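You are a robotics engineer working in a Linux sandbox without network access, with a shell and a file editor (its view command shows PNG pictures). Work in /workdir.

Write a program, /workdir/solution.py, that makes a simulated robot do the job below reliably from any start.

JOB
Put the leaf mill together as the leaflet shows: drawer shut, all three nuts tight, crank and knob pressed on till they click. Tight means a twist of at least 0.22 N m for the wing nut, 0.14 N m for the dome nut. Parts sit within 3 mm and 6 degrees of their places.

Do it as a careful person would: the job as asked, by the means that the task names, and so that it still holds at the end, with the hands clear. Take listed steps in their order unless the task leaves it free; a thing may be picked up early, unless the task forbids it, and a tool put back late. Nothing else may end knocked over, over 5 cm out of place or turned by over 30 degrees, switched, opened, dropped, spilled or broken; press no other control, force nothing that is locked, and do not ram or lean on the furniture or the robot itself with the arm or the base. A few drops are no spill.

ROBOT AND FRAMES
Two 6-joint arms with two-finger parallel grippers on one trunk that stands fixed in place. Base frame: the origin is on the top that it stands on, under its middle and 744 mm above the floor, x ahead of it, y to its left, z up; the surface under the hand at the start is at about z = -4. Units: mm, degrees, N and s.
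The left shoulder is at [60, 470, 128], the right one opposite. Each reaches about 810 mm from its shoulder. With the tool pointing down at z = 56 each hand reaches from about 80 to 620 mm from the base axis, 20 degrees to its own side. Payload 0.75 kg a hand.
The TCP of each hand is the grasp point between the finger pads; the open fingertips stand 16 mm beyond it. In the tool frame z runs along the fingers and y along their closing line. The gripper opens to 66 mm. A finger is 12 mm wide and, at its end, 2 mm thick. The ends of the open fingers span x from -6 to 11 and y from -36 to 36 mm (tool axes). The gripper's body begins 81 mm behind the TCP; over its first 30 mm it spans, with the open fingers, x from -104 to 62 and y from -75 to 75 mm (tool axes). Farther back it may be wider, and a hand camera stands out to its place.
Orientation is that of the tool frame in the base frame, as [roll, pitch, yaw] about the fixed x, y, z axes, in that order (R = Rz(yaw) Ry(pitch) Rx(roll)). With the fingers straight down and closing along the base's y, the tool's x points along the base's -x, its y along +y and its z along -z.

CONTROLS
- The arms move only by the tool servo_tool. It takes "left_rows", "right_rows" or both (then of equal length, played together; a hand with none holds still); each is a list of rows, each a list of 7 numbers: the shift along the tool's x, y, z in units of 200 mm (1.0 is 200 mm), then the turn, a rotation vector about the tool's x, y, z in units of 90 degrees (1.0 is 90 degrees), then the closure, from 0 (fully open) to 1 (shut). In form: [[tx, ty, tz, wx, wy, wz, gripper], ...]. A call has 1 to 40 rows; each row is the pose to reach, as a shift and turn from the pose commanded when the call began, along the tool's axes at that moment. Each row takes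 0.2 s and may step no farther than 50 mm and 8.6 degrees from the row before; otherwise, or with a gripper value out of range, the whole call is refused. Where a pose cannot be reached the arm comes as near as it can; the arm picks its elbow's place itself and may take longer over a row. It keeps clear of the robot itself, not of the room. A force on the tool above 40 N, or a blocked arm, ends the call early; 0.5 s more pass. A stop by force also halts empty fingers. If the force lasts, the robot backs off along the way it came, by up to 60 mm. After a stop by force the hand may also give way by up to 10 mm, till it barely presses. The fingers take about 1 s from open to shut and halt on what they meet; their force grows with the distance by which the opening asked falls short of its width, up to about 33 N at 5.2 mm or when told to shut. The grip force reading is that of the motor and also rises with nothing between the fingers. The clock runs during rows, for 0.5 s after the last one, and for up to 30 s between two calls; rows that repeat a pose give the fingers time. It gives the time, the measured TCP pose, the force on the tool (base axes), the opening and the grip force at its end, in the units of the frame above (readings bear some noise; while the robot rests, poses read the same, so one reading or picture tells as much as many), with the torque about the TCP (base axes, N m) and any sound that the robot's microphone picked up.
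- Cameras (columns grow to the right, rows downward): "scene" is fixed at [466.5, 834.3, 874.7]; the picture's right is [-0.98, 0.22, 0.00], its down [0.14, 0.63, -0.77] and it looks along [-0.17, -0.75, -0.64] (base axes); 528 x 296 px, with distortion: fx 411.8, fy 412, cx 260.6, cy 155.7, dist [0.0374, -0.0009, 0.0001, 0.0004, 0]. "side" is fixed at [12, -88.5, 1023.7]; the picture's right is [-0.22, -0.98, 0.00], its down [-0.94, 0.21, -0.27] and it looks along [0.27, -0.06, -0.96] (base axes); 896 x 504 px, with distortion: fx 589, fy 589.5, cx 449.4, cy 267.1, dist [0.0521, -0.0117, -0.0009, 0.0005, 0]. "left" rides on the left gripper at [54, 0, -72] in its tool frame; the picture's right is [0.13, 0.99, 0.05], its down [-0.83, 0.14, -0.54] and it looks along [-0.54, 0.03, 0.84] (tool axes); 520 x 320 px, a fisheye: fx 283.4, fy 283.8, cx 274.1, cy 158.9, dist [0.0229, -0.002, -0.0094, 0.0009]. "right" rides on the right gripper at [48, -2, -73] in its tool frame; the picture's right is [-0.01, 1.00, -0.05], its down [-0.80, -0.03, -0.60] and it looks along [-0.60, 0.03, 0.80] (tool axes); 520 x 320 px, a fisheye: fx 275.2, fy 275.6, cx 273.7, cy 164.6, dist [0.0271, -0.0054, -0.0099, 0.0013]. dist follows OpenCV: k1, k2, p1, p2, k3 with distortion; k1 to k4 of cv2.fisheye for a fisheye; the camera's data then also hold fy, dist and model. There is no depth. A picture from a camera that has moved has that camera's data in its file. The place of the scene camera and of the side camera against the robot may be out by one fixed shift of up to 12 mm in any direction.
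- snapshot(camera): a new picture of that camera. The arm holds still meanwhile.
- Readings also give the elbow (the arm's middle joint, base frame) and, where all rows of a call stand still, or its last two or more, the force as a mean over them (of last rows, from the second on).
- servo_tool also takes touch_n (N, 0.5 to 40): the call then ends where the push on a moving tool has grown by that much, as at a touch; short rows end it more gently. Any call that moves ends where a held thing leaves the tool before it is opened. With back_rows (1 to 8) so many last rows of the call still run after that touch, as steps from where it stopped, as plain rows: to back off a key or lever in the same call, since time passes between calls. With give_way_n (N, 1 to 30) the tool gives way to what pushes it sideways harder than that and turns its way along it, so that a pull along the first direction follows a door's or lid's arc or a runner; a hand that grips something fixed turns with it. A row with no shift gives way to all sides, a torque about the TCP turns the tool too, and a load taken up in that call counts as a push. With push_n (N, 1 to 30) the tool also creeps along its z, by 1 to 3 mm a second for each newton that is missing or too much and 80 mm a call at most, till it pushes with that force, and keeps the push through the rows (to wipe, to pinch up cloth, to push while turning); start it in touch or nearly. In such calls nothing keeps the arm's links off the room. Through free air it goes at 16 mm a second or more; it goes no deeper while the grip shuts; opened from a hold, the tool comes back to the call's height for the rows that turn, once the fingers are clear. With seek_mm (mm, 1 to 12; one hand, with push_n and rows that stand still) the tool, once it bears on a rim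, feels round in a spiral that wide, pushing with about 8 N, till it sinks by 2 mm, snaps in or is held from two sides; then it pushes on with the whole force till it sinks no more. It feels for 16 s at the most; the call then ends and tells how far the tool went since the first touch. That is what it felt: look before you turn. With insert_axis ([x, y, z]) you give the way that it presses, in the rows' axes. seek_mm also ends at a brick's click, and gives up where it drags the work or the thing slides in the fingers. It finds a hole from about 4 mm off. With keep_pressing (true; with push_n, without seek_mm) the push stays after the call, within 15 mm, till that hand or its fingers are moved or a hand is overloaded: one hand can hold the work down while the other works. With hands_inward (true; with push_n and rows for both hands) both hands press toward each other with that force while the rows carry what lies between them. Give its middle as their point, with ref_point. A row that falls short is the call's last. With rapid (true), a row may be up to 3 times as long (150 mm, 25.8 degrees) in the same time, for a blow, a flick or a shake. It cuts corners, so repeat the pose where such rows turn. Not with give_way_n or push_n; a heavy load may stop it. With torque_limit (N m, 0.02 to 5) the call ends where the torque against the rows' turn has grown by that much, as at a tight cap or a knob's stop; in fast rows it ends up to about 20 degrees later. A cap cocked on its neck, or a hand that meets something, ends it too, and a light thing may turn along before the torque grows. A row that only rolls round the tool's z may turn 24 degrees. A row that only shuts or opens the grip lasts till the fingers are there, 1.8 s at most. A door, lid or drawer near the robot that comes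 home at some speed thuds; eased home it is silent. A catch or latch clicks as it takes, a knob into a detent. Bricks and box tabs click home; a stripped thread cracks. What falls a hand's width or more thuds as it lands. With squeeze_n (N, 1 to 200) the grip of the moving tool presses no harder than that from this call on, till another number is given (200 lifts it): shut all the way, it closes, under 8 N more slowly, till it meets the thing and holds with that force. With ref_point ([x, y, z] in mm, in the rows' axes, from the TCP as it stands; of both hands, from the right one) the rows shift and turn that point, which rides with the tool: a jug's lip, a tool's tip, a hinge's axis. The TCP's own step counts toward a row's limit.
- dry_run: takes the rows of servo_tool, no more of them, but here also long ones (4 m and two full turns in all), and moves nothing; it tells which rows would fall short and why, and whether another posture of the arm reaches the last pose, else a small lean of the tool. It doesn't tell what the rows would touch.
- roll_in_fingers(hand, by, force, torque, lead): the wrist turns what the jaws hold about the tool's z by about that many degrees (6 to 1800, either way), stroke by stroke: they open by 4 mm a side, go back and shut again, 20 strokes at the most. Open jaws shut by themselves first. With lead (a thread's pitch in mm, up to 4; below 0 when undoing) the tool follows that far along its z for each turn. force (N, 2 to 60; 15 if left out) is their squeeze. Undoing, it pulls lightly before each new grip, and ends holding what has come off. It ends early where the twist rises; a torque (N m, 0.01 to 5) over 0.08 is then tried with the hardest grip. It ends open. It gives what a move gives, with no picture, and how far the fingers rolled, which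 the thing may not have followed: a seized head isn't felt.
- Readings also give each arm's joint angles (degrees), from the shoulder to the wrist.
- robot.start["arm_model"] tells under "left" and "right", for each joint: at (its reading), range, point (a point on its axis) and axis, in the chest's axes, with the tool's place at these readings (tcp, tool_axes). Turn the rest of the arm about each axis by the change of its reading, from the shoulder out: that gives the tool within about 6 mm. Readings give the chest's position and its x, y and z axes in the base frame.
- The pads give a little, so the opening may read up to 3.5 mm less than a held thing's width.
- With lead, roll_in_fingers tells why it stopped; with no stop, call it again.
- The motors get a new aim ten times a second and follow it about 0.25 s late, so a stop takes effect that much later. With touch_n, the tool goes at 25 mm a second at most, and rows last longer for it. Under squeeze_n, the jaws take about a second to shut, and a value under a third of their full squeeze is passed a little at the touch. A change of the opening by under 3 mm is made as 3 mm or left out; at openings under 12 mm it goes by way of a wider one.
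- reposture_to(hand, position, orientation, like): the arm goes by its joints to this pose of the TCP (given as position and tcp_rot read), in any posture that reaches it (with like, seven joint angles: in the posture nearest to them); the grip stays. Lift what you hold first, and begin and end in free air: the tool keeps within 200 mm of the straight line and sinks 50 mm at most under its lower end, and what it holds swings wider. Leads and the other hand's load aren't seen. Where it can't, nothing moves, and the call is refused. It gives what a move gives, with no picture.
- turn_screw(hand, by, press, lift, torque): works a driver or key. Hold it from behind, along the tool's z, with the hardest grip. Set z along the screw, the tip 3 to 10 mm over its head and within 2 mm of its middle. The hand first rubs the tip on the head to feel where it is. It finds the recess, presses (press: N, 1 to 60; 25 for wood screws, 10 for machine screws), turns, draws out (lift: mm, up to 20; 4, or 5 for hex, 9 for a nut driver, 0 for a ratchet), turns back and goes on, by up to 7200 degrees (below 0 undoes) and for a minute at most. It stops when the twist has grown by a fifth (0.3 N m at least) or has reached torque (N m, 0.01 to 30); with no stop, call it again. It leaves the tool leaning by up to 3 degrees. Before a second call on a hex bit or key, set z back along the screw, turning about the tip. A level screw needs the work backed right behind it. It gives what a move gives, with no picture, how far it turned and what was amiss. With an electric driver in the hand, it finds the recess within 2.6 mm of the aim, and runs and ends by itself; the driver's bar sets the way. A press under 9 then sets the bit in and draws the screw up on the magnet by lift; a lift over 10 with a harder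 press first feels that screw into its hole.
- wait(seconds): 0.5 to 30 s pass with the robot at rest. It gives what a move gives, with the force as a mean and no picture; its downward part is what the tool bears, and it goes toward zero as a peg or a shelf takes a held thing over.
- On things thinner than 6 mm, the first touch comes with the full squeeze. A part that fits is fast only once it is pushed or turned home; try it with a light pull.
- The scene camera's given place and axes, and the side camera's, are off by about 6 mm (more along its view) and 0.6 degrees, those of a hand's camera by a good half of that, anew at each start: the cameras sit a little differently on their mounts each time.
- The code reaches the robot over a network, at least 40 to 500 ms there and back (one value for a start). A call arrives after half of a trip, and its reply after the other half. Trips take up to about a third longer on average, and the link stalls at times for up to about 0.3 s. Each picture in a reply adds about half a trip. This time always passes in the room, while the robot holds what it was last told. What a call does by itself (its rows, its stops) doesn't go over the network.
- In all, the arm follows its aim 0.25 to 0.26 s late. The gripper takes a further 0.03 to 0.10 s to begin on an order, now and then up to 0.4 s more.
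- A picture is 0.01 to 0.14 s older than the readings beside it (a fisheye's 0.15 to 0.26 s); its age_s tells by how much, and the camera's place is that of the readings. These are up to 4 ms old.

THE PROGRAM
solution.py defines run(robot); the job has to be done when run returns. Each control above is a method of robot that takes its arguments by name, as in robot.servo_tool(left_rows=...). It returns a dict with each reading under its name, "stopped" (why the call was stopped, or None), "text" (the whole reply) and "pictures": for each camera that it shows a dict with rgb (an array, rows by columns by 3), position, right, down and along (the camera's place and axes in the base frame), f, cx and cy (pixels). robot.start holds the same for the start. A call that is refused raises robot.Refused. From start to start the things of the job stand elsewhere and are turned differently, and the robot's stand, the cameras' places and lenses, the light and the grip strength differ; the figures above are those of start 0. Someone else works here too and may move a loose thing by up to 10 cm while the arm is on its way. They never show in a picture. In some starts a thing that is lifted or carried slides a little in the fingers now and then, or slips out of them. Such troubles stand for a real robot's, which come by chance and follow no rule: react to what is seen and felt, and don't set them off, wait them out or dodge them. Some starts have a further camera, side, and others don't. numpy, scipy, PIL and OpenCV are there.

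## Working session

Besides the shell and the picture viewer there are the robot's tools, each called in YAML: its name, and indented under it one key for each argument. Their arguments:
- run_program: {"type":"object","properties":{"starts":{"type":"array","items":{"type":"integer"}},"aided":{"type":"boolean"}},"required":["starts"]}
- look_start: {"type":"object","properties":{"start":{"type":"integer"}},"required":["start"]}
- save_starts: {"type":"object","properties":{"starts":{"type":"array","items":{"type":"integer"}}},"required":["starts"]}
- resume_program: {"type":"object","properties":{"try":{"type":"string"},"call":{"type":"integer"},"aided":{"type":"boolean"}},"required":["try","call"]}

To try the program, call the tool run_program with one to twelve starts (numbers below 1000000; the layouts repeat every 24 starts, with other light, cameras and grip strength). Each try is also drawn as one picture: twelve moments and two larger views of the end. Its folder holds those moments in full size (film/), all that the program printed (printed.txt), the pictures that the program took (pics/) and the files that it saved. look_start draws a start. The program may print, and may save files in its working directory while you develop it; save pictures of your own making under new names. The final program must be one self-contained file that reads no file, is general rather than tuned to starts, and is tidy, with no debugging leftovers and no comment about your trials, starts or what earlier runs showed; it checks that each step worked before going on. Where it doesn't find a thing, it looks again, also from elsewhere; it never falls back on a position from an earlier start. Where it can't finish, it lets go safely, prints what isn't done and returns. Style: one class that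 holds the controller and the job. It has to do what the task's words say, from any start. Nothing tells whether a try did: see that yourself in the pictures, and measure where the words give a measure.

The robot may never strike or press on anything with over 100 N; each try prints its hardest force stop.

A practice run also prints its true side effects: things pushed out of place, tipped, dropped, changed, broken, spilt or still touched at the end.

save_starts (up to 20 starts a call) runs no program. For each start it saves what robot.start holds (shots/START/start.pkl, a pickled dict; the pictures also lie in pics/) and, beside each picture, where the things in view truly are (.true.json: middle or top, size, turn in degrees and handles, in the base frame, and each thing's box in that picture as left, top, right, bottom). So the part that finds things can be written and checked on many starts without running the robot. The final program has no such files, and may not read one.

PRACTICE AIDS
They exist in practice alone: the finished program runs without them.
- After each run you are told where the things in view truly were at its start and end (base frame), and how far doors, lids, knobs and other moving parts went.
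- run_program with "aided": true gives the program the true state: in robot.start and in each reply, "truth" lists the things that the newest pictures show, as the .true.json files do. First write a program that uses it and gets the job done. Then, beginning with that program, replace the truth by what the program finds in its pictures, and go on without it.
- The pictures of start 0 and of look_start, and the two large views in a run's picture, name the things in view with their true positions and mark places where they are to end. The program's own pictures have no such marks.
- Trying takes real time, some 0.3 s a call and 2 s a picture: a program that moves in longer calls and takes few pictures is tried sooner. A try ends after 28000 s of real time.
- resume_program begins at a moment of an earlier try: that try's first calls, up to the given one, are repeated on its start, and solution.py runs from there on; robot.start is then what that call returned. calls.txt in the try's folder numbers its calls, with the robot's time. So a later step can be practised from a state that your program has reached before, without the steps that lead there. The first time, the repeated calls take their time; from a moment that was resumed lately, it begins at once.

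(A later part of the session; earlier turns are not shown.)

```bash
cd /workdir; cat src/z1_move.py src/z2_see.py
```

```text
# ---------------------------------------------------------------- the robot and the job

class Trouble(Exception):
    """A step didn't work out."""


class Lost(Trouble):
    """A part isn't where it should be."""

    def __init__(self, thing):
        super().__init__(f"the {thing.name} isn't where it was")
        self.thing = thing


class MillBuilder:
    """Drives both arms, keeps track of the parts and puts the mill together."""

    def __init__(self, robot):
        self.robot, self.things, self.clicked = robot, [], False
        self.steps = [SimpleNamespace(**vars(step)) for step in STEPS]
        self.table, self.scale, self.mill, self.forms = -5.0, 1.0, None, build_forms()
        self.right, self.left = self.arms = [SimpleNamespace(
            name=name, errors=0 * ERROR_SPREAD, closure=0.0, load=None, grip=None, busy=False, mounts=[]) for name in SIDES]
        self.note(robot.start)
        for arm in self.arms:
            self.lose_aim(arm)

    # ------------------------------------------------------------ moving

    def note(self, reply):
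        """Takes over the readings of a reply."""
        for arm in self.arms:
            axes = Rotation.from_euler("xyz", reply[f"{arm.name}_tcp_rot"], degrees=True).as_matrix()
            arm.read = pose(reply[f"{arm.name}_position"], axes)
            arm.joints = joints_at(arm.name, arm.read)
            arm.tool = tool_poses(arm.name, arm.joints[None], arm.errors)[0]
            arm.opening, arm.force = reply[f"{arm.name}_opening"], np.array(reply[f"{arm.name}_ft_force"])
            arm.torque = np.array(reply[f"{arm.name}_wrist_torque"])
        heard = reply.get("text", "").partition("heard:")[2]
        self.clicked |= "snap" in heard or "click" in heard
        return reply

    def lose_aim(self, arm):
        """Estimates the commanded pose after the robot has changed it by itself."""
        torques = joint_torques(arm.name, arm.joints, -arm.force, 0 * EZ)
        arm.aim, arm.landings = read_pose(arm.name, arm.joints + joint_lag(arm.joints, np.zeros(6)) + torques * JOINT_GIVE), 0

    @staticmethod
    def rows(arm, aims):
        rows, twist = [], 0 * EZ
        for move in inverse(arm.aim) @ aims:
            short = turn_of(move[:3, :3])
            twist = min(short, short - 360 * unit(short), key=lambda way: length(way - twist))
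            rows.append(np.r_[move[:3, 3] / 200, twist / 90, arm.closure].tolist())
        return {f"{arm.name}_rows": rows}

    def command(self, arm, aims, **options):
        """Plays commanded poses as rows. The reply tells under "cut" whether they were cut short."""
        for first in range(0, len(aims), 20):
            reply = self.note(self.robot.servo_tool(**self.rows(arm, aims[first:first + 20]), **options))
            reply["cut"] = bool(reply["stopped"]) or "now the measured one" in reply["text"]
            if reply["cut"]:
                self.lose_aim(arm)
                break
            arm.aim = aims[:first + 20][-1]
        return reply

    def follow(self, arm, path, push=None, **options):
        """Leads the joints' readings along a path, each aimed ahead by its lag. In free air, the
        landing corrects what is known of the commanded pose. In touch, push is the force to build up."""
        aims, last, way = [arm.aim], arm.joints, np.zeros(6)
        for count, joints in enumerate(path, 1):
            way, last = np.clip(way + (joints - last) / 0.08, -1, 1), joints
            pressed = 0 if push is None else JOINT_GIVE * joint_torques(arm.name, joints, push * count / len(path), PAD)
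            lag = joint_lag(joints, np.clip(way + pressed / 0.15, -1, 1)) + pressed
            aims += line(aims[-1], read_pose(arm.name, joints + lag), 48, 8.3)
        reply = self.command(arm, aims[1:] + aims[-1:] * 2, **options)
        if push is None and not reply["cut"]:
            arm.landings += 1
            miss = inverse(read_pose(arm.name, last)) @ arm.read
            gain = max(0.3, 1 / arm.landings) * min(1, (2 + 8 / arm.landings) / length(miss[:3, 3]))
            arm.aim = arm.aim @ pose(miss[:3, 3] * gain, turn(turn_of(miss[:3, :3]) * gain))
            print("      miss", arm.read[:3, :3] @ miss[:3, 3]) #D
        return reply

    def glide(self, arm, goal, step=10.0, **options):
        """Moves the tool along a straight line, by step mm a row."""
        path = joints_for(arm, line(arm.tool, goal, step, max(2, step / 3), ease=True))
        if leeway(path).min() < -3:
            raise Trouble("a pose is out of reach")
        return self.follow(arm, path, **options)

    def settle(self, arm, goal, within=0.6):
        """Brings the tool to a pose in free air, trying again where it lands off."""
        for _ in range(5):
            if self.glide(arm, goal, 6)["stopped"]:
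                raise Trouble("the hand met something")
            if length((goal[:3, 3] - arm.tool[:3, 3]) * [1, 1, 0.4]) < within:
                return
            if arm.force[2] > 10 and arm.tool[2, 3] > goal[2, 3] + 3:
                raise Trouble("the hand came down on something")

    def swing(self, arm, goal):
        """Goes to a pose by the joints, without regard to what stands on the table."""
        if self.follow(arm, joint_path(arm, arm.joints, joints_for(arm, [goal])[0]))["stopped"]:
            raise Trouble("the hand met something")

    def room(self, left_out=None, *more):
        """A measure of how far points in the tool frame stay from everything, at many tool poses."""
        tree = cKDTree(np.vstack([apply(self.mill.pose, LEAFLET), *more] + [
            apply(thing.pose, thing.form.skin * thing.scale) for thing in self.things if thing is not left_out]),
            balanced_tree=False)

        def clearance(tools, points, most=25.0):
            placed = points @ np.swapaxes(tools[..., :3, :3], -1, -2) + tools[..., None, :3, 3]
            return np.minimum(tree.query(placed, distance_upper_bound=most)[0].min(-1), most)

        return clearance

    def is_allowed(self, arm, tool):
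        """Whether the robot lets the hand go that near to its own body."""
        nearer = shifted(tool, 5 * unit((shoulder(arm.name) - tool[:3, 3]) * [1, 1, 0]))
        joints = joints_for(arm, [shifted(nearer, EZ * height) for height in (100, 50, 0)])
        path = [read_pose(arm.name, angles) for angles in (*np.linspace(arm.joints, joints[0], 4)[1:], *joints[1:])]
        short_rows = self.robot.dry_run(**self.rows(arm, path))["text"].partition("(")[0]
        return str(len(path)) not in short_rows

    def travel(self, arm, goal):
        """Goes up, across and down to a pose, as high as is needed to clear everything."""
        points, clearance = hand_points(arm.opening), self.room(arm.load)
        if arm.load:
            skin = arm.load.form.skin
            points = np.vstack([points, apply(arm.grip, skin[::1 + len(skin) // 500] * arm.load.scale)])
        ends = np.array([arm.tool, goal])
        wanted, best = min(18.0, clearance(ends, points).min() + 8), None
        for height in ends[:, 2, 3].max() + np.arange(0, 260, 15):
            tops = within_reach(arm, shifted(ends, np.outer(height - ends[:, 2, 3], EZ)))
            rise, fall = (joints_for(arm, line(*pair, 25, 7, ease=True)) for pair in ((arm.tool, tops[0]), (tops[1], goal)))
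            across = np.array(joint_path(arm, rise[-1], joints_for(arm, tops)[1]))
            tools = tool_poses(arm.name, np.linspace(across[0], across[-1], 2 * len(across)), arm.errors)
            room = clearance(tools, points).min() + 3 * min(0, 2 + leeway(np.vstack([rise, fall])).min())
            if best is None or room > best[0]:
                best = room, np.vstack([rise, across, fall])
            if room >= wanted:
                break
        if best[0] < 3:
            raise Trouble("there is no free way")
        if self.follow(arm, best[1])["stopped"]:
            raise Trouble("the hand was stopped on its way")

    def open_to(self, arm, opening, **options):
        """Sets the fingers, with the arm at rest."""
        arm.closure = float(np.clip(1 - opening / 66, 0, 1))
        return self.command(arm, [arm.aim] * 2, **options)

    def park(self, arm):
        if length((arm.tool - PARKED[arm.name])[:3, 3]) > 30 and not arm.busy:
            self.travel(arm, PARKED[arm.name])

    def make_way_for(self, arm):
        self.park(self.left if arm is self.right else self.right)

    # ------------------------------------------------------------ seeing

    def look(self, arm):
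        """Takes a picture with a hand's camera."""
        picture = self.robot.snapshot(camera=arm.name)["pictures"][arm.name]
        if len(arm.mounts) < 10:
            axes = np.transpose([picture["right"], picture["down"], picture["along"]])
            arm.mounts.append(inverse(arm.read) @ pose(picture["position"], axes))
            mean = np.mean(arm.mounts, axis=0)
            arm.mount = pose(mean[:3, 3], Rotation.from_matrix(mean[:3, :3]).as_matrix())
            arm.focal = np.array([picture["f"], picture["fy"]])
        view = SimpleNamespace(arm=arm, joints=arm.joints, rgb=np.asarray(picture["rgb"], np.uint8),
                               dist=picture["dist"], middle=np.array([picture["cx"], picture["cy"]]))
        view.opening = arm.opening #D
        place_view(view)
        view.edges, view.clear = edge_field(view.rgb), clear_of_fingers(view, arm.opening)
        return view

    def look_at(self, arm, spot, count=2, distance=125.0, yaw=None):
        """Pictures of a spot from about that far and from different sides, the first one towards yaw."""
        yaws, leans, ranges = np.mgrid[0:360:20, -20:21:10, 0:121:30].reshape(3, -1)
        tools = np.array([pose(spot, hand_axes(*angles)) @ pose((distance + more) * np.array([0.62, 0, -0.78]) - [50, 0, -72])
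                          for *angles, more in zip(yaws, leans, ranges)])
        joints, points = joints_for(arm, tools), hand_points(max(arm.opening, 66 - 66 * arm.closure))
        merit = -ranges / 30 - np.abs(leans) / 25 - np.abs(joints[:, 5]) / 200
        merit[(leeway(joints) < 4) | (tools[:, 2, 3] < self.table + 55) | (self.cramping(arm, tools) > 0)] = -np.inf
        clearance, wanted, views = self.room(), heading(-arm.tool[:3, 0]) if yaw is None else yaw, []
        while len(views) < count and np.isfinite(merit.max()):
            best = np.argmax(merit - np.abs(wrapped(yaws - wanted)) / (200 if yaw is None else 30))
            if clearance(shifted(tools[best], np.outer((0, 40), EZ)), points).min() > 14:
                self.travel(arm, tools[best])
                views.append(self.look(arm))
                merit -= np.maximum(0, 1 - np.abs(wrapped(yaws - yaws[best])) / 80) * 6
            merit[best] = -np.inf
        return views

    def survey(self):
        """Pictures of the whole table, taken with both hands."""
        views = []
        for arm in (self.left, self.right):
            if self.things:
                self.make_way_for(arm)
            arm.closure = 0.0
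            for x, y, z, yaw, lean, roll in LOOKOUTS[arm.name]:
                tool = pose((x, y, z), hand_axes(yaw, lean) @ turn(EX * roll))
                if self.things:
                    self.travel(arm, within_reach(arm, shifted(tool[None], EZ * max(0, 275 - z)))[0])
                else:
                    self.swing(arm, tool)
                views.append(self.look(arm))
        return views

    def calibrate(self, views, rounds):
        self.table, disagreement = calibrate(self.arms, views, self.table, rounds)
        print("cal", self.table, disagreement) #D
        for arm in self.arms:
            arm.tool = tool_poses(arm.name, arm.joints[None], arm.errors)[0]
        if disagreement > 1:
            raise Trouble("the pictures of the table don't agree")

    def new_thing(self, name):
        return SimpleNamespace(name=name, kind=KINDS[name], form=self.forms[name], scale=self.scale, pose=None,
                               on_mill=False, tried=[])

    def named(self, name):
        return next(thing for thing in self.things if thing.name == name)

    def nearer_arm(self, spot):
        return self.left if length((spot - shoulder("right"))[:2]) > 560 and spot[1] > 0 else self.right

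    def neighbours(self, thing, frame):
        """The things that may hide some of this one."""
        return [other for other in self.things if other is not thing and length(
            other.pose[:2, 3] - frame[:2, 3]) < other.form.radius + thing.form.radius + other.form.top]

    def likeness(self, thing, frame, views):
        """How well edges and colour in the views bear out a thing at that pose: over 0.4 if it is there."""
        return agreement(thing, frame, views, others=self.neighbours(thing, frame))[0] - colour_penalty(
            thing, tint_of(thing, frame, views))

    def is_free(self, thing, frame):
        """Whether a thing could be there without reaching into another or into the leaflet."""
        points = apply(frame, thing.form.core * thing.scale)
        x, y, _ = apply(inverse(self.mill.pose), points.mean(0))
        return not (x > 205 and -230 < y < 200) and not any(
            is_solid(other.form, apply(inverse(other.pose), points) / other.scale).mean() > 0.15
            for other in self.neighbours(thing, frame))

    def likely_poses(self, thing, chart, views, rests):
        """The likeliest poses of a thing on the chart, the best one first."""
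        spots, results = [], []
        for rest in rests:
            period = thing.kind.period if abs(rest[2, 2]) > 0.99 else 360
            yaws = np.arange(0, period or 1, min(12, 260 / thing.form.radius))
            spots += [(score, frame, period) for score, frame in chart.spots(thing, rest, yaws, 60) if self.is_free(thing, frame)]
        for _, frame, period in sorted(spots, key=lambda spot: -spot[0])[:4 + len(rests)]:
            near = nearest_views(thing, frame, views, 4)
            if period and thing.form.radius < 25 > thing.form.top:
                turns = upright(apply(frame, thing.form.middle), np.arange(0, period, 12)) @ shifted(frame, -apply(frame, thing.form.middle))
                frame = max(turns, key=lambda turned: agreement(thing, turned, near)[0])
            frame, quality = fit(thing, frame, near, [3, 3, 0, 0, 0, 8 * bool(period)], reaches=(2, 1.2), about=pose(frame[:3, 3]))
            results.append((self.likeness(thing, frame, near) + (quality - 0.5) / 2, frame))
        results.sort(key=lambda result: -result[0])
        print("likely", thing.name, *[f"{l:.2f}{f[:2, 3].round()}" for l, f in results[:2]]) #D
        return [frame for _, frame in results]

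    def chart_things(self, views):
        """Finds the mill's base, which tells the size of all parts, and then the parts."""
        chart = Chart(views, self.table, *TABLE)
        self.mill, guesses = self.new_thing("base"), []
        for self.mill.scale in np.arange(0.9, 1.15, 0.02):
            guesses.append((*chart.spots(self.mill, pose(EZ * self.table), np.arange(-16, 17, 2), 1)[0], self.mill.scale))
        _, frame, self.mill.scale = max(guesses, key=lambda guess: guess[0])
        self.mill.pose, _ = fit(self.mill, frame, nearest_views(self.mill, frame, views, 8), [5, 5, 0, 0, 0, 5], grow=3)
        self.scale, self.things = self.mill.scale, [self.mill]
        for name in list(KINDS)[1:]:
            for _ in range(KINDS[name].count):
                thing = self.new_thing(name)
                if name == "spindle":
                    thing.pose = self.in_peg_block()
                else:
                    rest = pose(EZ * (self.table + PLATE_REST * self.scale * (name == "clamp plate")))
                    thing.pose = self.likely_poses(thing, chart, views, [rest])[0]
                self.things.append(thing)

    def in_peg_block(self):
        return shifted(self.named("peg block").pose, EZ * 4.5 * self.scale)

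    def find_things(self):
        """Finds everything from high up. Then closer views refine the calibration and the base's place."""
        views = self.survey()
        self.calibrate(views, CALIBRATION_ROUNDS)
        self.chart_things(views)
        close = self.look_at(self.right, self.seat(0, DECK)[:3, 3], 5, 170)
        spots = [thing.pose[:3, 3] for thing in self.things if thing.form.radius < 30]
        for arm in self.arms:
            self.make_way_for(arm)
            own = [spot for spot in spots if self.nearer_arm(spot) is arm] + [np.array([x, 40, self.table]) for x in (170, 330)]
            for number, spot in enumerate(sorted(own, key=lambda spot: abs(spot[1]))):
                views += self.look_at(arm, spot, 1, 164, heading(spot - shoulder(arm.name)) + 70 * (number % 3 - 1))
        self.make_way_for(self.right)
        table = self.table
        self.calibrate(views + close, CALIBRATION_ROUNDS[-1:])
        for thing in self.things:
            thing.pose = shifted(thing.pose, EZ * (self.table - table))
        self.mill.pose, quality = fit(self.mill, self.mill.pose, close, [3, 3, 0.05, 0, 0, 3], grow=2, reaches=(2, 1.5, 1.2))
        print("base", quality, self.mill.pose[:3, 3], heading(self.mill.pose[:3, 0]), self.mill.scale, self.scale) #D
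        if quality < 0.2:
            raise Trouble("the mill's base isn't found")
        self.scale = self.mill.scale
        for thing in self.things:
            thing.scale = self.scale
        self.plate_rest = apply(self.named("clamp plate").pose, table_grid((-55, -80), (56, 81), 10, 0).reshape(-1, 3))

    def refit(self, thing, views):
        """Fits a resting thing anew near where it was last seen. Tells whether it is there."""
        if thing.name == "spindle" and thing.pose[2, 2] > 0.9:
            there = self.refit(self.named("peg block"), views)
            thing.pose = pose(self.in_peg_block()[:3, 3], thing.pose[:3, :3])
            return there
        others, turns = self.neighbours(thing, thing.pose), thing.kind.period > 0 or abs(thing.pose[2, 2]) < 0.99
        frame, _ = locate(thing, thing.pose, views, [3, 3, 0, 0, 0, 4 * turns], others, pose(thing.pose[:3, 3]))
        likeness = self.likeness(thing, frame, views)
        print("refit", thing.name, round(likeness, 2), frame[:3, 3] - thing.pose[:3, 3]) #D
        if likeness > 0.27:
            thing.pose = frame
        for view in views: self.show(view, thing, "pre") #D
        return likeness > 0.27

    def find_again(self, thing):
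        """Looks for a thing where it was last seen, then round there, and then all over the table."""
        thing.on_mill, spot = False, np.append(thing.pose[:2, 3], self.table)
        rests = [shifted(rest, EZ * self.table) for rest in resting_poses(thing)]
        if thing.name == "clamp plate":
            rests.append(pose(EZ * (self.table + PLATE_REST * self.scale)))
        for wide in (False, True):
            arm = self.nearer_arm(spot)
            self.make_way_for(arm)
            arm.closure = 0.0
            views = self.survey() if wide else self.look_at(arm, spot, 4, 270)
            chart = Chart(views, self.table, *(TABLE if wide else np.clip([spot[:2] - 190, spot[:2] + 190], *TABLE)))
            for frame in self.likely_poses(thing, chart, views, rests)[:2 + wide]:
                thing.pose, arm = frame, self.nearer_arm(frame[:3, 3])
                self.make_way_for(arm)
                if self.refit(thing, self.look_at(arm, middle_of(thing), 2, 125 + thing.form.radius)):
                    return
        raise Trouble(f"the {thing.name} isn't found")

    def check_place(self, spot, radius, left_out):
        """Makes sure that nothing has been moved on to a place: the loose things round it are where they were."""
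        near = [thing for thing in self.things if thing.kind.grasps and not thing.on_mill and thing is not left_out
                and length((thing.pose[:3, 3] - spot)[:2]) < 100 + radius + thing.form.radius]
        self.make_way_for(arm := self.nearer_arm(spot))
        arm.closure = 0.0
        views = self.look_at(arm, spot, 3, 300) if near else []
        for thing in near:
            if self.likeness(thing, thing.pose, nearest_views(thing, thing.pose, views, 2)) < 0.25:
                self.make_way_for(arm := self.nearer_arm(thing.pose[:3, 3]))
                if not self.refit(thing, self.look_at(arm, thing.pose[:3, 3], 1, 170 + thing.form.radius)):
                    raise Lost(thing)

    def check_grip(self, arm):
        """Sees how the load sits in the fingers."""
        thing, view = arm.load, self.look(arm)
        play = {"hopper": [1.5, 0.5, 0.5, 2, 2.5, 6], "drawer": [1.5, 0.4, 0.3, 0.3, 1, 1]}.get(
            thing.name, [1.5, 0.4, 0.15, 0.3, 0.5, 1.0 * bool(thing.kind.period)])
        (frame, quality), slid = (locate(thing, arm.tool @ arm.grip, [view], spread, about=arm.tool @ pose(PAD - 4 * EZ))
                                  for spread in (play, np.maximum(play, [3, 0, 3, 0, 8, 0])))
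        print("   wide", round(quality, 2), round(slid[1], 2)) #D
        if slid[1] > quality + 0.07:
            print("SLID") #D
            frame, quality = slid
        d = inverse(arm.tool) @ frame #D
        print("grip", thing.name, round(quality, 2), d[:3, 3] - arm.grip[:3, 3], turn_of(d[:3, :3] @ arm.grip[:3, :3].T)) #D
        arm.grip, thing.pose = inverse(arm.tool) @ frame, frame
        self.show(view, thing, "held") #D

    def find_spindle(self):
        """Sees how the spindle leans in its foot bearing."""
        spindle, views = self.named("spindle"), self.look_at(self.right, self.seat(0, 195)[:3, 3], 2, 135)
        old = spindle.pose #D
        spindle.pose, quality = locate(spindle, self.seat(0, SPINDLE_FOOT), views, [0.2, 0.2, 0.05, 2.5, 2.5, 0],
                                       self.neighbours(spindle, spindle.pose))
        print("spindle", round(quality, 2), "tip", spindle.pose[:2, 2] * 145, "moved", (spindle.pose - old)[:2, 2] * 145) #D
        for view in views: self.show(view, spindle, "spin") #D
        self.tell("spindle") #D
        return quality

    def measure(self, thing, spread, yaw=None):
        """Sees from two sides how a part sits on the mill. Returns the share of its edges matched."""
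        top = apply(thing.pose, thing.form.middle * [1, 1, 1.7] * thing.scale)
        views = self.look_at(self.right, top, 2, 120 + thing.form.radius / 2, yaw)
        thing.pose, quality = locate(thing, thing.pose, views, spread, self.neighbours(thing, thing.pose))
        print("measure", thing.name, round(quality, 2), apply(inverse(self.mill.pose), thing.pose[:3, 3]) / self.scale, turn_of((inverse(self.mill.pose) @ thing.pose)[:3, :3])[2].round(1), "tilt", arccos(thing.pose[2, 2]).round(1)) #D
        for view in views: self.show(view, thing, "seat") #D
        self.tell(thing.name) #D
        return quality
```

```bash
cd /workdir; sed -n 1,340p src/z3_job.py
```

```text
    # ------------------------------------------------------------ taking and putting down

    @staticmethod
    def cramping(arm, tools):
        """By how many mm the hand comes nearer to the robot's own body than is surely allowed."""
        points = hand_points(66)[260:] @ np.swapaxes(tools[..., :2, :3], -1, -2) + tools[..., None, :2, 3]
        return np.maximum(0, np.maximum(130 - length(points - shoulder(arm.name)[:2]), 80 - length(points)).max(-1))

    def stance(self, arm, thing, grasp, frame, period, clearance, rise):
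        """The best of the like turns of a thing's frame for a grasp: its merit, and that frame."""
        frames = frame @ upright((0, 0, 0), np.arange(0, 360, period or 15))
        tools = frames @ hand_on(grasp, thing.scale)
        low, high = joints_for(arm, tools), joints_for(arm, shifted(tools, EZ * rise))
        reach, points = np.minimum(leeway(low), leeway(high)), hand_points(min(66, grasp.width * thing.scale + 2 * grasp.gap))
        heights = tools[:, 2, :3] @ points.T + tools[:, 2, 3:] - self.table
        usable = np.flatnonzero((reach > 0) & (heights > np.where(points[:, 2] > -20, -0.5, 6)).all(1))
        if len(usable):
            frames, tools = frames[usable], tools[usable]
            room = np.min([clearance(shifted(tools, EZ * height), points, 9.0) for height in (0, 10, 25, 45)], axis=0)
            cramping = self.cramping(arm, tools)
            merit = np.minimum(reach[usable], 12) / 4 - np.abs(low[usable, 5]) / 90 + room - cramping / 3
            for tried in thing.tried:
                merit -= 5 * (length((tools - tried)[:, :3, 3]) < 20) * ((tools * tried)[:, :3, :3].sum((1, 2)) > 2.8)
            for best in [i for i in np.argsort(-merit) if room[i] > 2][:6]:
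                if not cramping[best] or self.is_allowed(arm, tools[best]):
                    return merit[best], frames[best]
        return -np.inf, frame

    def choose_grasp(self, arm, thing, goal, step=None, grasps=()):
        """A grasp that suits a thing both where it is and at its goal, with its frames at the two places.
        Without a step, the goal is another place on the table."""
        clearance, options = self.room(thing), []
        period, rise = (step.period, (step.stops[0] - step.z) * self.scale + 12) if step else (thing.kind.period, 45)
        for grasp in grasps or thing.kind.grasps:
            if step and grasp.spare and not thing.on_mill:
                continue
            merit, start = self.stance(arm, thing, grasp, thing.pose, thing.kind.period, clearance, 45)
            if np.isfinite(merit):
                more, end = self.stance(arm, thing, grasp, goal, period, clearance, rise)
                if step and step.name == "drawer":
                    more = min(more, self.stance(arm, thing, grasp, goal @ pose(EX * 48), period, clearance, rise)[0])
                options.append((merit + more - abs(grasp.lean) / 10 - 3 * grasp.spare, grasp, start, end))
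        merit, *choice = max(options, key=lambda option: option[0], default=[-np.inf])
        print("grasp", thing.name, arm.name, round(merit, 1), choice and (choice[0].lean, choice[0].width)) #D
        return choice if np.isfinite(merit) else None

    def grip(self, arm, thing, grasp):
        """Looks at a thing from close by and closes the fingers on it."""
        hand, width = hand_on(grasp, thing.scale), grasp.width * thing.scale
        arm.closure = max(0.0, 1 - (width + 2 * grasp.gap) / 66)
        above = (thing.form.skin - grasp.point) @ thing.pose[2, :3] * thing.scale
        self.travel(arm, shifted(thing.pose @ hand, EZ * (above.max() + 25)))
        if not thing.on_mill and not self.refit(thing, [self.look(arm)]) and not self.refit(
                thing, self.look_at(arm, thing.pose[:3, 3], 2, 140 + thing.form.radius)):
            raise Lost(thing)
        thing.tried.append(thing.pose @ hand)
        self.settle(arm, shifted(thing.pose @ hand, EZ * (above.max() + 5)), 1.2)
        self.settle(arm, shifted(thing.pose @ hand, EZ * 0.3), 0.8)
        self.open_to(arm, 0)
        print("width", thing.name, arm.opening, round(width, 1)) #D
        if abs(arm.opening - width + 0.8) > 2.5:
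            raise Trouble(f"the {thing.name} isn't between the fingers")
        thing.tried.pop()
        arm.load, arm.grip, arm.held_width = thing, inverse(arm.tool) @ thing.pose, arm.opening
        arm.grip[1, 3] = inverse(hand)[1, 3]

    def take(self, arm, thing, grasp):
        self.make_way_for(arm)
        self.grip(arm, thing, grasp)
        self.glide(arm, shifted(arm.tool, EZ * (40 if thing.name == "spindle" else 20)), 6)
        self.check_load(arm)
        self.check_grip(arm)

    def check_load(self, arm):
        if arm.opening < min(2.5, arm.held_width / 2):
            thing, arm.load = arm.load, None
            thing.pose = arm.tool @ arm.grip
            raise Lost(thing)

    def release(self, arm, gap=5.0, rise=30.0):
        """Lets go and lifts the hand off."""
        if arm.load:
            arm.load.pose, arm.load = arm.tool @ arm.grip, None
        self.open_to(arm, arm.opening + 2 * gap + 1)
        self.glide(arm, shifted(arm.tool, EZ * rise), 8)

    def set_down(self, arm, frame):
        tool = frame @ inverse(arm.grip)
        self.travel(arm, shifted(tool, EZ * 20))
        self.check_load(arm)
        self.glide(arm, shifted(tool, EZ * 4), 6)
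        self.glide(arm, shifted(tool, EZ * -2), 2, push=0 * EZ)
        thing = arm.load
        self.release(arm)
        thing.pose = pose((*thing.pose[:2, 3], frame[2, 3]), frame[:3, :3])

    def free_places(self, arm, thing):
        """Poses on the table where a hand may leave a thing for the right hand, the best ones first."""
        spots = table_grid((130, -460), (480, 130), 20, self.table).reshape(-1, 3)
        yaws = heading(self.mill.pose[:3, 0]) + np.arange(0, thing.kind.period or 1, 45)
        frames = upright(spots[:, None], yaws).reshape(-1, 4, 4)
        skin = thing.form.skin[::1 + len(thing.form.skin) // 60] * thing.scale
        kept = [self.plate_rest] + [self.drawer_way()] * (not self.named("drawer").on_mill and thing.name != "drawer")
        room, places = self.room(thing, *kept)(frames, skin, 45.0), frames[:, :3, 3]
        merit = room - length(places - thing.pose[:3, 3]) / 50 - np.maximum(0, 200 - length(places)) / 2
        for hand in {arm.name, "right"}:
            merit -= np.maximum(0, np.abs(length((places - shoulder(hand))[:, :2]) - 385) - 135) / 4
        chosen = []
        while len(chosen) < 25 and room[best := merit.argmax()] > 12:
            chosen.append(frames[best])
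            merit -= 3 * (length(places - places[best]) < 30) + 99 * (np.arange(len(merit)) == best)
        return chosen

    def move_aside(self, step):
        """Either hand sets a part down at a free place from where the right hand can fit it."""
        thing = step.thing
        for arm in sorted(self.arms, key=lambda arm: arm is not self.nearer_arm(thing.pose[:3, 3])):
            for frame in self.free_places(arm, thing) if self.choose_grasp(arm, thing, thing.pose) else ():
                if choice := self.choose_grasp(arm, thing, frame):
                    grasp, start, thing.pose = choice
                    suits = self.choose_grasp(self.right, thing, self.goal_of(step), step)
                    frame, thing.pose = thing.pose, start
                    if suits:
                        self.check_place(frame[:3, 3], thing.form.radius + 15, thing)
                        self.take(arm, thing, grasp)
                        self.set_down(arm, frame)
                        return
        raise Trouble(f"the {thing.name} can't be brought within reach")

    def prepare(self, step):
        """Sees to it that the right hand can take a step's part. Returns the grasp and its frames."""
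        for _ in range(3):
            if choice := self.choose_grasp(self.right, step.thing, self.goal_of(step), step):
                return choice
            if step.thing.on_mill:
                break
            self.move_aside(step)
        raise Trouble(f"there is no way to take the {step.name}")

    # ------------------------------------------------------------ fitting parts

    def seat(self, y, z, x=0.0):
        """A pose in the finished mill."""
        return self.mill.pose @ pose(np.array([x, y, z]) * self.scale)

    def in_mill(self, frame):
        """The place of a pose in the mill, at the parts' middle size."""
        return apply(inverse(self.mill.pose), frame[:3, 3]) / self.scale

    def goal_of(self, step):
        if step.name == "drawer":
            return self.seat(0, SILL, FRONT - 84.5)
        if step.name == "knob" and self.named("crank").on_mill:
            return self.named("crank").pose @ pose(np.array([0, step.y, step.z - CRANK_FOOT]) * self.scale)
        if step.name == "flanged bush" and self.named("bearing bar").on_mill:
            x, y, _ = self.in_mill(self.named("bearing bar").pose)
            return self.seat(y, step.z, x)
        return self.seat(step.y, step.z)

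    def way_down(self, step, goal):
        """The poses that a part goes through. Near the spindle's tip, it leans with the spindle."""
        foot, lean = pose(self.seat(0, SPINDLE_FOOT)[:3, 3]), np.degrees(np.cross(EZ, self.named("spindle").pose[:3, 2]))
        heights = np.array([step.stops[0] + 12, step.stops[0] + 3, *step.stops[1:], step.z + step.tight])
        leaning = np.interp(step.stops[0] - heights, (14.5, 19), (1, 0)) * on_spindle(step)
        return [foot @ pose(axes=turn(lean * share)) @ inverse(foot) @ goal @ pose(EZ * (z - step.z) * self.scale)
                for z, share in zip(heights, leaning)]

    def feed(self, frame):
        """Moves the right hand's load straight to a pose, in touch. Returns by how much it falls short."""
        arm = self.right
        goal = frame @ inverse(arm.grip)
        way = unit(goal[:3, 3] - arm.tool[:3, 3])
        self.glide(arm, goal, 4, push=0 * EZ, touch_n=14)
        print('   off', (arm.tool @ arm.grip - frame)[:3, 3].round(1), 'z', self.in_mill(arm.tool @ arm.grip)[2].round(1)) #D
        self.check_load(arm)
        return (goal - arm.tool)[:3, 3] @ way

    def lead(self, frames, way):
        """Leads the load this way through the poses. Where it catches, it is drawn back and tried
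        a little aside. Tells whether it got through."""
        arm, aside = self.right, np.eye(4)
        across, swivel = unit(np.cross(way, EY)), 0.7 * (arm.load.name == "clamp plate")
        for frame in frames:
            # The spindle goes aside with the part; a tilt centres the bore's mouth on the shoulder under its thread.
            tries, tilt = 0, 1.8 * (length(self.in_mill(frame) - EZ * 191) < 6)
            while self.feed(frame @ aside) > (2.2 if frame is not frames[-1] or tries < 2 else 3.2):
                tries += 1
                print("STUCK", arm.load.name, tries) #D
                if tries > 22:
                    return False
                offset = turn(way * 137.5 * tries) @ across * [1, 1 + 2 * abs(way[0]), 1] @ frame[:3, :3]
                aside = pose(offset * 0.55 * (1 + (tries - 1) % 14) ** 0.5,
                             turn(np.cross(EZ, offset) * tilt * (1 + tries % 3) + EZ * swivel * (tries % 3 - 1)))
                back = shifted(frame @ aside, way * ((arm.tool @ arm.grip - frame)[:3, 3] @ way - 2.5))
                self.feed(back)
                self.settle(arm, back @ inverse(arm.grip), 0.9)
            aside = pose(aside[:3, 3] * 0.7)
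        return True

    def press(self, force, tool=None):
        """The right hand presses with a force where it stands, or towards a pose."""
        arm = self.right
        return not self.follow(arm, joints_for(arm, [arm.tool if tool is None else tool] * 5), push=force)["stopped"]

    def bring(self, step):
        """Takes a step's part, from the table or from where it got stuck, and leads it down as far
        as it goes freely. Returns its goal, or None if it didn't get there."""
        arm, thing = self.right, step.thing
        grasp, thing.pose, goal = self.prepare(step)
        if thing.on_mill:
            self.grip(arm, thing, grasp)
            twist = heading((inverse(goal) @ thing.pose)[:3, 0])
            goal = goal @ upright((0, 0, 0), twist - wrapped(twist, step.period or 1))
            *frames, last = self.way_down(step, goal)
            return goal if self.lead([frame for frame in frames if frame[2, 3] < thing.pose[2, 3]] + [last], -EZ) else None
        self.take(arm, thing, grasp)
        hover, entry, *frames = self.way_down(step, goal)
        self.travel(arm, hover @ inverse(arm.grip))
        self.check_load(arm)
        self.check_grip(arm)
        self.settle(arm, entry @ inverse(arm.grip))
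        self.clicked = False
        through = self.lead(frames, -EZ)
        if not through and self.in_mill(arm.tool @ arm.grip)[2] > step.stops[0] - 5:
            raise Trouble(f"the {thing.name} doesn't go on")
        thing.on_mill = True
        return goal if through else None

    def is_seated(self, step, margin=2.2):
        """Sees whether a part that is on the mill has come down to its place."""
        thing, goal = step.thing, self.goal_of(step)
        if step.name == "spindle":
            quality = self.find_spindle()
        else:
            thing.pose = shifted(thing.pose, EZ * max(0, (goal - thing.pose)[2, 3]))
            quality = self.measure(thing, [1, 1, 3, 1.5, 1.5, 2 * bool(thing.kind.period)])
        if quality < 0.15:
            raise Lost(thing)
        high = (thing.pose - goal)[2, 3] - 0.4 * step.tries
        seated = high < margin and arccos(thing.pose[2, 2]) < 6
        if seated and high < 2.2 and step.name != "spindle":
            thing.pose = upright((*thing.pose[:2, 3], goal[2, 3]), heading(thing.pose[:3, 0]))
        return seated

    def press_home(self, step, goal):
        """Presses a tight part down with a fingertip on each side of its rim. Returns how high it is left."""
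        arm, thing, axes = self.right, step.thing, (goal @ inverse(self.right.grip))[:3, :3]
        top = np.append(thing.pose[:2, 3], goal[2, 3] + thing.form.top * self.scale)
        if step.name == "crank":
            top[2] = self.seat(0, CRANK_TOP)[2, 3]
        end = pose(top, axes) @ pose(EX * np.clip(axes[2, 0] * 20, -5, 5) - PAD)
        self.settle(arm, shifted(end, EZ * 9), 1.5)
        self.open_to(arm, step.rim * self.scale - 2)
        self.settle(arm, shifted(end, EZ * 7), 0.7)
        self.glide(arm, end, 3, push=0 * EZ)
        for force in (8, 15, 21, 26, 30, 33, 36, 39):
            if self.clicked or arm.force[2] > 32 or not self.press(-EZ * force, end):
                break
            print("   pressed", round(force), arm.force[2], (arm.tool - end)[:3, 3].round(1)) #D
        high = (arm.tool - end)[2, 3]
        self.press(0 * EZ)
        self.glide(arm, shifted(arm.tool, EZ * 6), 4)
        self.open_to(arm, arm.opening + 8)
        return high

    def mount(self, step):
        """Puts a part in its place and presses it home."""
        arm, thing, high = self.right, step.thing, 0.0
        if on_spindle(step) and not thing.on_mill:
            self.find_spindle()
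        goal = self.bring(step)
        for force in (5, 10)[:0 if goal is None else 1 + bool(step.tight)]:
            self.press(-EZ * force, goal @ inverse(arm.grip))
            print("   pressed", round(force), (arm.tool @ arm.grip - goal)[:3, 3].round(1)) #D
        self.press(0 * EZ)
        self.release(arm, 4, 3)
        if step.tight and goal is not None and not self.clicked:
            high = self.press_home(step, goal)
        self.glide(arm, shifted(arm.tool, EZ * (self.seat(0, step.stops[0] + 15) - arm.tool @ arm.grip)[2, 3]), 8)
        unheard = step.name == "crank" and not self.clicked and step.tries < 2
        if not self.is_seated(step, 4 if self.clicked else 2.2) or high > 2 + 0.4 * step.tries or unheard:
            raise Trouble(f"the {thing.name} isn't home")

    def fit_knob(self, step):
        """Sets the knob on its pin and squeezes it home against the crank's underside, which spares the spindle."""
        arm, knob = self.right, step.thing
        self.turn_crank(0, 4)
        if not knob.on_mill or not self.is_seated(step, 7):
            self.bring(step)
            self.release(arm, 4, 35)
            self.find_crank()
        if not self.clicked:
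            middle = apply(self.named("crank").pose, np.array([0, -CRANK_THROW, 22]) * self.scale)
            level = pose(middle, self.mill.pose[:3, :3] @ hand_axes(90, 90) @ turn(EZ * 90)) @ pose(EZ * 10 - PAD)
            arm.closure = 0.0
            self.travel(arm, level @ pose(EZ * -50))
            try:
                self.settle(arm, level @ pose(EZ * -30), 1.5)
                self.show(self.look(arm), [knob, self.named("crank")], "pinch", False) #D
                self.settle(arm, level, 1)
                self.show(self.look(arm), [knob, self.named("crank")], "pinch", False) #D
                self.open_to(arm, 0)
                self.show(self.look(arm), [knob, self.named("crank")], "pinch", False); self.tell("crank") #D
                for force in (4, 8, 0):
                    if not self.clicked or not force:
                        self.press(-EZ * force, level)
                squeezed = arm.opening / self.scale
                print("squeezed", squeezed, self.clicked) #D
            finally:
                self.open_to(arm, 66)
                self.glide(arm, level @ pose(EZ * -50))
            if not self.clicked and (step.tries < 2 or abs(squeezed - 43.4) > 1.5):
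                raise Trouble("the knob hasn't clicked")
        knob.pose = self.goal_of(step)

    # ------------------------------------------------------------ the drawer

    def drawer_way(self):
        """Points on the stretch of table that the drawer passes over."""
        return apply(self.mill.pose, table_grid((FRONT - 116, -48), (FRONT, 49), 4, 12).reshape(-1, 3) * self.scale)

    def insert_drawer(self, step):
        """Clears the way and sets the drawer half into its opening."""
        arm, drawer, way = self.right, step.thing, cKDTree(self.drawer_way())
        self.check_place(self.seat(0, 0, FRONT - 58)[:3, 3], 60, drawer)
        for other in self.steps[1:]:
            if way.query(apply(other.thing.pose, other.thing.form.skin * self.scale))[0].min() < 6:
                self.move_aside(other)
        grasp, drawer.pose, mouth = self.prepare(step)
        self.take(arm, drawer, grasp)
        self.travel(arm, shifted(mouth @ inverse(arm.grip), EZ * 20 - EX * 4))
        self.check_load(arm)
        self.check_grip(arm)
        self.settle(arm, shifted(mouth @ inverse(arm.grip), EZ * 5))
        self.feed(mouth)
        if not self.lead([mouth @ pose((depth, 0, 0.7)) for depth in (9, 15, 48)], mouth[:3, 0]):
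            self.feed(mouth @ pose((-4, 0, 1)))
            raise Trouble("the drawer doesn't go in")
        drawer.on_mill = True
```

```bash
cd /workdir; sed -n 341,700p src/z3_job.py
```

```text
        self.release(arm, 4, 50)

    def fit_drawer(self, step):
        """Inserts the drawer and pushes it shut with the fingertips."""
        arm, drawer = self.right, step.thing
        if not drawer.on_mill:
            self.insert_drawer(step)
        start, end = (self.seat(0, SILL + 17, x) @ fingertips(0, 15) for x in (self.in_mill(drawer.pose)[0] - 45, FRONT - 30))
        arm.closure = 0.5
        self.travel(arm, shifted(start, EZ * 40))
        self.settle(arm, start, 1.5)
        self.open_to(arm, 0)
        self.glide(arm, end, 4, push=0 * EZ)
        for force in (8, 16, 25):
            if not self.press(self.mill.pose[:3, 0] * force, end):
                break
            print('  tip', (arm.tool - end)[:3, 3]) #D
        self.press(0 * EZ)
        self.glide(arm, shifted(arm.tool, EZ * 10 - EX * 15))
        self.open_to(arm, 33)
        drawer.pose = self.seat(0, SILL, FRONT)
        self.measure(drawer, [6, 1, 0.3, 0, 0, 1], yaw=0)
        if self.in_mill(drawer.pose)[0] < FRONT - 1.6 - 0.4 * step.tries:
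            raise Trouble("the drawer isn't shut")

    # ------------------------------------------------------------ the nuts

    def pivot(self, spot, lean=0 * EZ):
        """A frame for the right hand to turn in: its x points away from the shoulder."""
        return pose(spot, turn(lean) @ turn(EZ * heading(spot - shoulder("right"))))

    def bearing(self, pivot):
        return heading(-self.right.tool[:3, 0] @ pivot[:3, :3])

    def sweep(self, pivot, end, **options):
        """Turns the right hand, with the fingertips at the pivot, to a bearing. Tells whether it was stopped."""
        start = self.bearing(pivot)
        tools = [pivot @ fingertips(start + (end - start) * share) for share in shares(abs(end - start) / 8, ease=True)]
        return bool(self.follow(self.right, joints_for(self.right, tools), **options)["stopped"])

    def stroke(self, step, pivot, twist):
        """Turns a nut clockwise for one stroke. The stroke ends where the nut first resists, and the
        next one goes in small steps. Tells whether the twist was reached."""
        arm = self.right
        while self.bearing(pivot) > -100:
            if step.snug:
                self.sweep(pivot, self.bearing(pivot) - 20 * twist, push=0 * EZ)
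                print("   twist", round(self.bearing(pivot)), arm.torque[2]) #D
                if arm.torque[2] >= twist:
                    return True
            elif self.sweep(pivot, max(self.bearing(pivot) - 110, -110), push=0 * EZ, torque_limit=twist / 2) or (
                    arm.torque[2] > 0.14):
                step.snug = True
                return False
        step.snug = arm.torque[2] > 0.12
        return False

    def spanner_lean(self, step):
        """The lean at which the hand turns over a wing nut within reach and clear of the spindle."""
        clearance, points, options = self.room(step.thing), hand_points(self.right.opening), []
        for lean in flat_grid(14, 3.5):
            high, low = (self.pivot(self.seat(step.y, z)[:3, 3], lean) for z in (143, 116))
            reach = leeway(joints_for(self.right, [high @ fingertips(angle) for angle in (-110, 0, 110)])).min()
            tools = np.array([low @ fingertips(angle) for angle in range(-130, 141, 10)])
            options.append((min(reach, 8) / 2 + clearance(tools, points[points[:, 2] < -50], 9).min() - length(lean) / 3, lean))
        print("lean", *max(options, key=lambda option: option[0])) #D
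        return max(options, key=lambda option: option[0])[1]

    def fit_wing_nut(self, step):
        """Sets a wing nut on its stud and turns it by its wings, with the open fingers as a spanner."""
        arm, nut = self.right, step.thing
        if not nut.on_mill:
            self.find_spindle()
            self.bring(step)
            self.release(arm, 2, 20)
        self.open_to(arm, 15.8 * self.scale + 4.7)
        lean, height = self.spanner_lean(step), min(self.in_mill(nut.pose)[2], step.z)
        for count in range(30):
            pivot = self.pivot(self.seat(step.y, height + 9)[:3, 3], lean)
            above, wings = shifted(pivot, EZ * 18), heading(nut.pose[:3, 1] @ pivot[:3, :3])
            if count == 0:
                self.travel(arm, above @ fingertips(wrapped(wings - 50, 180) + 50))
            self.sweep(above, wrapped(wings - 50, 180) + 50)
            view = self.look(arm)
            nut.pose, quality = locate(nut, upright(self.seat(step.y, height)[:3, 3], heading(nut.pose[:3, 0])), [view],
                                       [0.8, 0.8, 0, 0, 0, 25])
            off = wrapped(heading(nut.pose[:3, 1] @ pivot[:3, :3]) - wings, 180)
            print("   wings off", off.round(), round(quality, 2)) #D
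            if count % 5 == 0: self.show(view, nut, "wings") #D
            if abs(off) > 20:
                self.sweep(above, wrapped(wings + off - 50, 180) + 50)
            self.settle(arm, pivot @ fingertips(self.bearing(pivot)), 1.5)
            tight = self.stroke(step, pivot, WING_NUT_TWIST)
            height = max(PLATE_TOP, height - 0.62)
            nut.pose = upright(self.seat(step.y, height)[:3, 3], heading(-arm.tool[:3, 0]) + 135)
            self.sweep(pivot, self.bearing(pivot) + 20, push=0 * EZ)
            self.glide(arm, above @ fingertips(self.bearing(pivot)))
            if tight:
                self.measure(nut, [0.8, 0.8, 3, 0, 0, 20])
                if self.in_mill(nut.pose)[2] < PLATE_TOP + 2 + 0.4 * step.tries:
                    return
                break
        raise Trouble("a wing nut isn't tight")

    def find_crank(self):
        """Sees where the crank points and how the spindle stands."""
        crank = self.named("crank")
        before = crank.pose
        if self.measure(crank, [2, 2, 0.3, 1, 1, 10]) < 0.25:
            crank.pose = before
            self.measure(crank, [1, 1, 0, 0, 0, 100])
        self.carry_along(before)

    def carry_along(self, before):
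        """What is fast to the crank has moved with it."""
        for thing in map(self.named, ("dome nut", "knob")):
            if thing.on_mill:
                thing.pose = self.named("crank").pose @ inverse(before) @ thing.pose

    def turn_crank(self, yaw, within):
        """Takes the crank by its hub, or by the dome nut, and turns it to a yaw in the mill."""
        arm, crank = self.right, self.named("crank")
        for count in range(5):
            self.find_crank()
            angle = wrapped(yaw - heading((inverse(self.mill.pose) @ crank.pose)[:3, 0]))
            if abs(angle) < within + 0.4 * count:
                return
            across = self.bearing_of(crank.pose[:3, 1])
            first, by = min(((first, by) for first in wrapped(across + np.array([0, 180]))
                             for by in (angle, angle - 360 * np.sign(angle))), key=lambda way: max(abs(way[0]), abs(sum(way))))
            pivot = self.grip_top(first)
            last = np.clip(self.bearing(pivot) + by, -160, 160)
            self.sweep(pivot, last, push=0 * EZ)
            self.release(arm, 5, 30)
            before, crank.pose = crank.pose, upright(self.seat(0, CRANK_FOOT)[:3, 3], heading(crank.pose[:3, 0]) + last - first)
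            self.carry_along(before)
        raise Trouble("the crank doesn't turn as it should")

    def bearing_of(self, way):
        """The right hand's bearing over the spindle when its camera looks this way."""
        return heading(way @ self.pivot(self.mill.pose[:3, 3])[:3, :3])

    def grip_top(self, bearing):
        """Closes the right hand on the dome nut, or on the crank's hub. Returns the pivot for an upright spindle."""
        arm, crank = self.right, self.named("crank")
        tip, width = (CRANK_TOP + 4.5, 25.8) if self.named("dome nut").on_mill else (CRANK_FOOT + 2.5, 20.8)
        tool = self.pivot(apply(crank.pose, EZ * (tip - CRANK_FOOT) * self.scale)) @ fingertips(bearing)
        arm.closure = 1 - (width * self.scale + 12) / 66
        self.travel(arm, shifted(tool, EZ * 40))
        self.settle(arm, tool, 0.7)
        self.open_to(arm, 0)
        return self.pivot(self.seat(0, tip)[:3, 3])

    def hold_crank(self):
        """Turns the crank towards the left hand, which then keeps it from turning along with the dome nut."""
        arm, crank = self.left, self.named("crank")
        fork = pose(np.array([0, 10 - CRANK_THROW, 4]) * self.scale) @ fingertips(90, 70)
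        self.turn_crank(180, 4)
        self.find_spindle()
        self.make_way_for(arm)
        arm.closure = 0.25
        self.travel(arm, shifted(crank.pose @ fork, EZ * 45))
        view = self.look(arm)
        seen, quality = locate(crank, crank.pose, [view], [2.5, 2.5, 2, 0, 0, 1])
        print("left sees", quality, (seen - crank.pose)[:3, 3], arm.joints) #D
        self.settle(arm, seen @ fork, 1.5)
        self.open_to(arm, 19.2 * self.scale + 3)
        self.show(view, crank, "fork", False); self.show(self.look(arm), crank, "fork", False) #D

    def fit_dome_nut(self, step):
        arm, nut = self.right, step.thing
        if not nut.on_mill:
            self.prepare(step)
        self.make_way_for(arm)
        self.hold_crank()
        self.left.busy = True
        if not nut.on_mill:
            self.bring(step)
        spindle, height = self.named("spindle").pose, min(self.in_mill(nut.pose)[2], step.z + step.tight + 0.7)
        for _ in range(25):
            pivot = self.pivot(apply(spindle, EZ * (height + 3.5 - SPINDLE_FOOT) * self.scale))
            if not arm.load:
                arm.closure = 1 - (25.8 * self.scale + 11) / 66
                if length((arm.tool - pivot)[:2, 3]) > 12:
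                    self.travel(arm, shifted(pivot, EZ * 25) @ fingertips(130))
                self.sweep(shifted(pivot, EZ * 4), 130)
                self.settle(arm, pivot @ fingertips(130), 0.9)
                self.open_to(arm, 0)
                if abs(arm.opening - 25.3 * self.scale) > 2.5:
                    raise Lost(nut)
            start, arm.load = self.bearing(pivot), None
            tight = self.stroke(step, shifted(pivot, -EZ), DOME_NUT_TWIST)
            height = max(step.z, height - (start - self.bearing(pivot)) / 290)
            nut.pose = self.seat(0, height)
            self.open_to(arm, 25.8 * self.scale + 11)
            self.show(self.look(arm), nut, "dome", False); self.tell("dome nut", "crank", "bearing bar") #D
            if tight:
                break
        self.glide(arm, shifted(arm.tool, EZ * 30))
        self.let_crank_go()
        if not (self.is_seated(step) and tight):
            raise Trouble("the dome nut isn't tight")

    def let_crank_go(self):
        self.make_way_for(self.left)
        self.left.busy = False
        self.release(self.left, 12, 45)
        self.park(self.left)

    # ------------------------------------------------------------ the whole job

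    def straighten_bar(self):
        """Turns the bearing bar back where the crank has dragged it round."""
        bar = self.named("bearing bar")
        for count in range(4):
            self.measure(bar, [2, 2, 0.3, 0, 0, 8])
            twist = wrapped(heading((inverse(self.mill.pose) @ bar.pose)[:3, 0]), 180)
            if abs(twist) < 2.5 + 0.5 * count:
                return
            if not (choice := self.choose_grasp(self.right, bar, bar.pose, grasps=BAR_END)):
                break
            grasp, bar.pose, _ = choice
            self.grip(self.right, bar, grasp)
            for share in shares(abs(twist) / 10, ease=False):
                self.feed(bar.pose @ upright((0, 0, 0), -twist * share))
            self.release(self.right, 4, 20)
        raise Trouble("the bearing bar isn't straight")

    def straighten(self):
        """Sets the bearing bar and the crank as the leaflet shows them, and the spindle upright. The crank's weight
        draws the spindle over till the bar meets the hopper, so the hopper is first nudged the other way."""
        arm, crank = self.right, self.named("crank")
        for count in range(4):
            self.straighten_bar()
            self.turn_crank(0, 1.2)
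            x, y, _ = self.in_mill(crank.pose)
            if max(abs(x) + 1, abs(y)) < 1.9 + 0.4 * count:
                return
            bearing = wrapped(self.bearing_of(crank.pose[:3, 0]), 180)
            middle = self.grip_top(bearing) @ fingertips(self.bearing(self.pivot(self.mill.pose[:3, 3])))
            for side in (5.5, -1):
                self.glide(arm, shifted(middle, self.mill.pose[:3, 1] * side), 1.5, push=0 * EZ)
            self.settle(arm, shifted(middle, -self.mill.pose[:3, 1]), 0.5)
            self.release(arm, 5, 40)
        raise Trouble("the spindle doesn't stand upright")

    def let_go(self):
        """After trouble: a part that is on the mill stays there, any other is set down."""
        for arm in self.arms:
            if arm.load:
                self.check_load(arm)
            thing = arm.load
            if thing is None or thing.on_mill:
                if not arm.busy and (thing or arm.closure == 1):
                    self.release(arm, 5, 20)
            elif thing.name == "spindle":
                block = pose(self.in_peg_block()[:3, 3], (arm.tool @ arm.grip)[:3, :3])
                self.travel(arm, shifted(block, EZ * 40) @ inverse(arm.grip))
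                self.lead([shifted(block, EZ * height) for height in (32, 23, 15, 0)], -EZ)
                self.release(arm, 5, 70)
            else:
                self.set_down(arm, self.place_for_load(arm))
        if self.left.busy:
            self.let_crank_go()

    def place_for_load(self, arm):
        clearance, points = self.room(arm.load), hand_points(arm.opening + 11)
        for place in self.free_places(arm, arm.load):
            frames = place @ upright((0, 0, 0), np.arange(0, 360, arm.load.kind.period or 30))
            tools = frames @ inverse(arm.grip)
            merit = np.minimum(leeway(joints_for(arm, tools)), clearance(tools, points)) - self.cramping(arm, tools)
            if merit.max() > 4:
                return frames[merit.argmax()]
        raise Trouble(f"there is no place for the {arm.load.name}")

    def attempt(self, action, step=None):
        """Does an action, and tries again after trouble."""
        lost = None
        for count in range(9 if step else 3):
            try:
                if count:
                    self.let_go()
                if lost:
                    self.find_again(lost)
                    lost = None
                return action(step) if step else action()
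            except (Trouble, self.robot.Refused) as trouble:
                print("TROUBLE", trouble, [(f.name, f.lineno) for f in __import__("traceback").extract_tb(trouble.__traceback__)][1:]) #D
                lost, last = getattr(trouble, "thing", lost), trouble
                if step and step.thing.on_mill:
                    step.tries = min(step.tries + 1, 3)
        raise Trouble(last)

    def assign_parts(self):
        """Of two like parts, the one that lies farther left goes to the left."""
        free = sorted(self.things, key=lambda thing: -thing.pose[1, 3])
        for step in self.steps:
            step.thing = free.pop([thing.name for thing in free].index(step.name))

    def do(self, step):
        actions = {"drawer": self.fit_drawer, "wing nut": self.fit_wing_nut, "dome nut": self.fit_dome_nut, "knob": self.fit_knob}
        self.attempt(actions.get(step.name, self.mount), step)

    def build(self):
        left = [step.name for step in self.steps] + ["straightening"]
        try:
            self.attempt(self.find_things)
            self.assign_parts()
            for step in self.steps:
                self.do(step)
                left.pop(0)
            self.attempt(self.straighten)
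            print("The mill is put together.")
        except Trouble as trouble:
            print(f"Stopped, as {trouble}. Not done: {', '.join(left)}.")
        for action in (self.let_go, lambda: self.park(self.right), lambda: self.park(self.left)):
            with suppress(Trouble, self.robot.Refused):
                action()


def run(robot):
    MillBuilder(robot).build()
```

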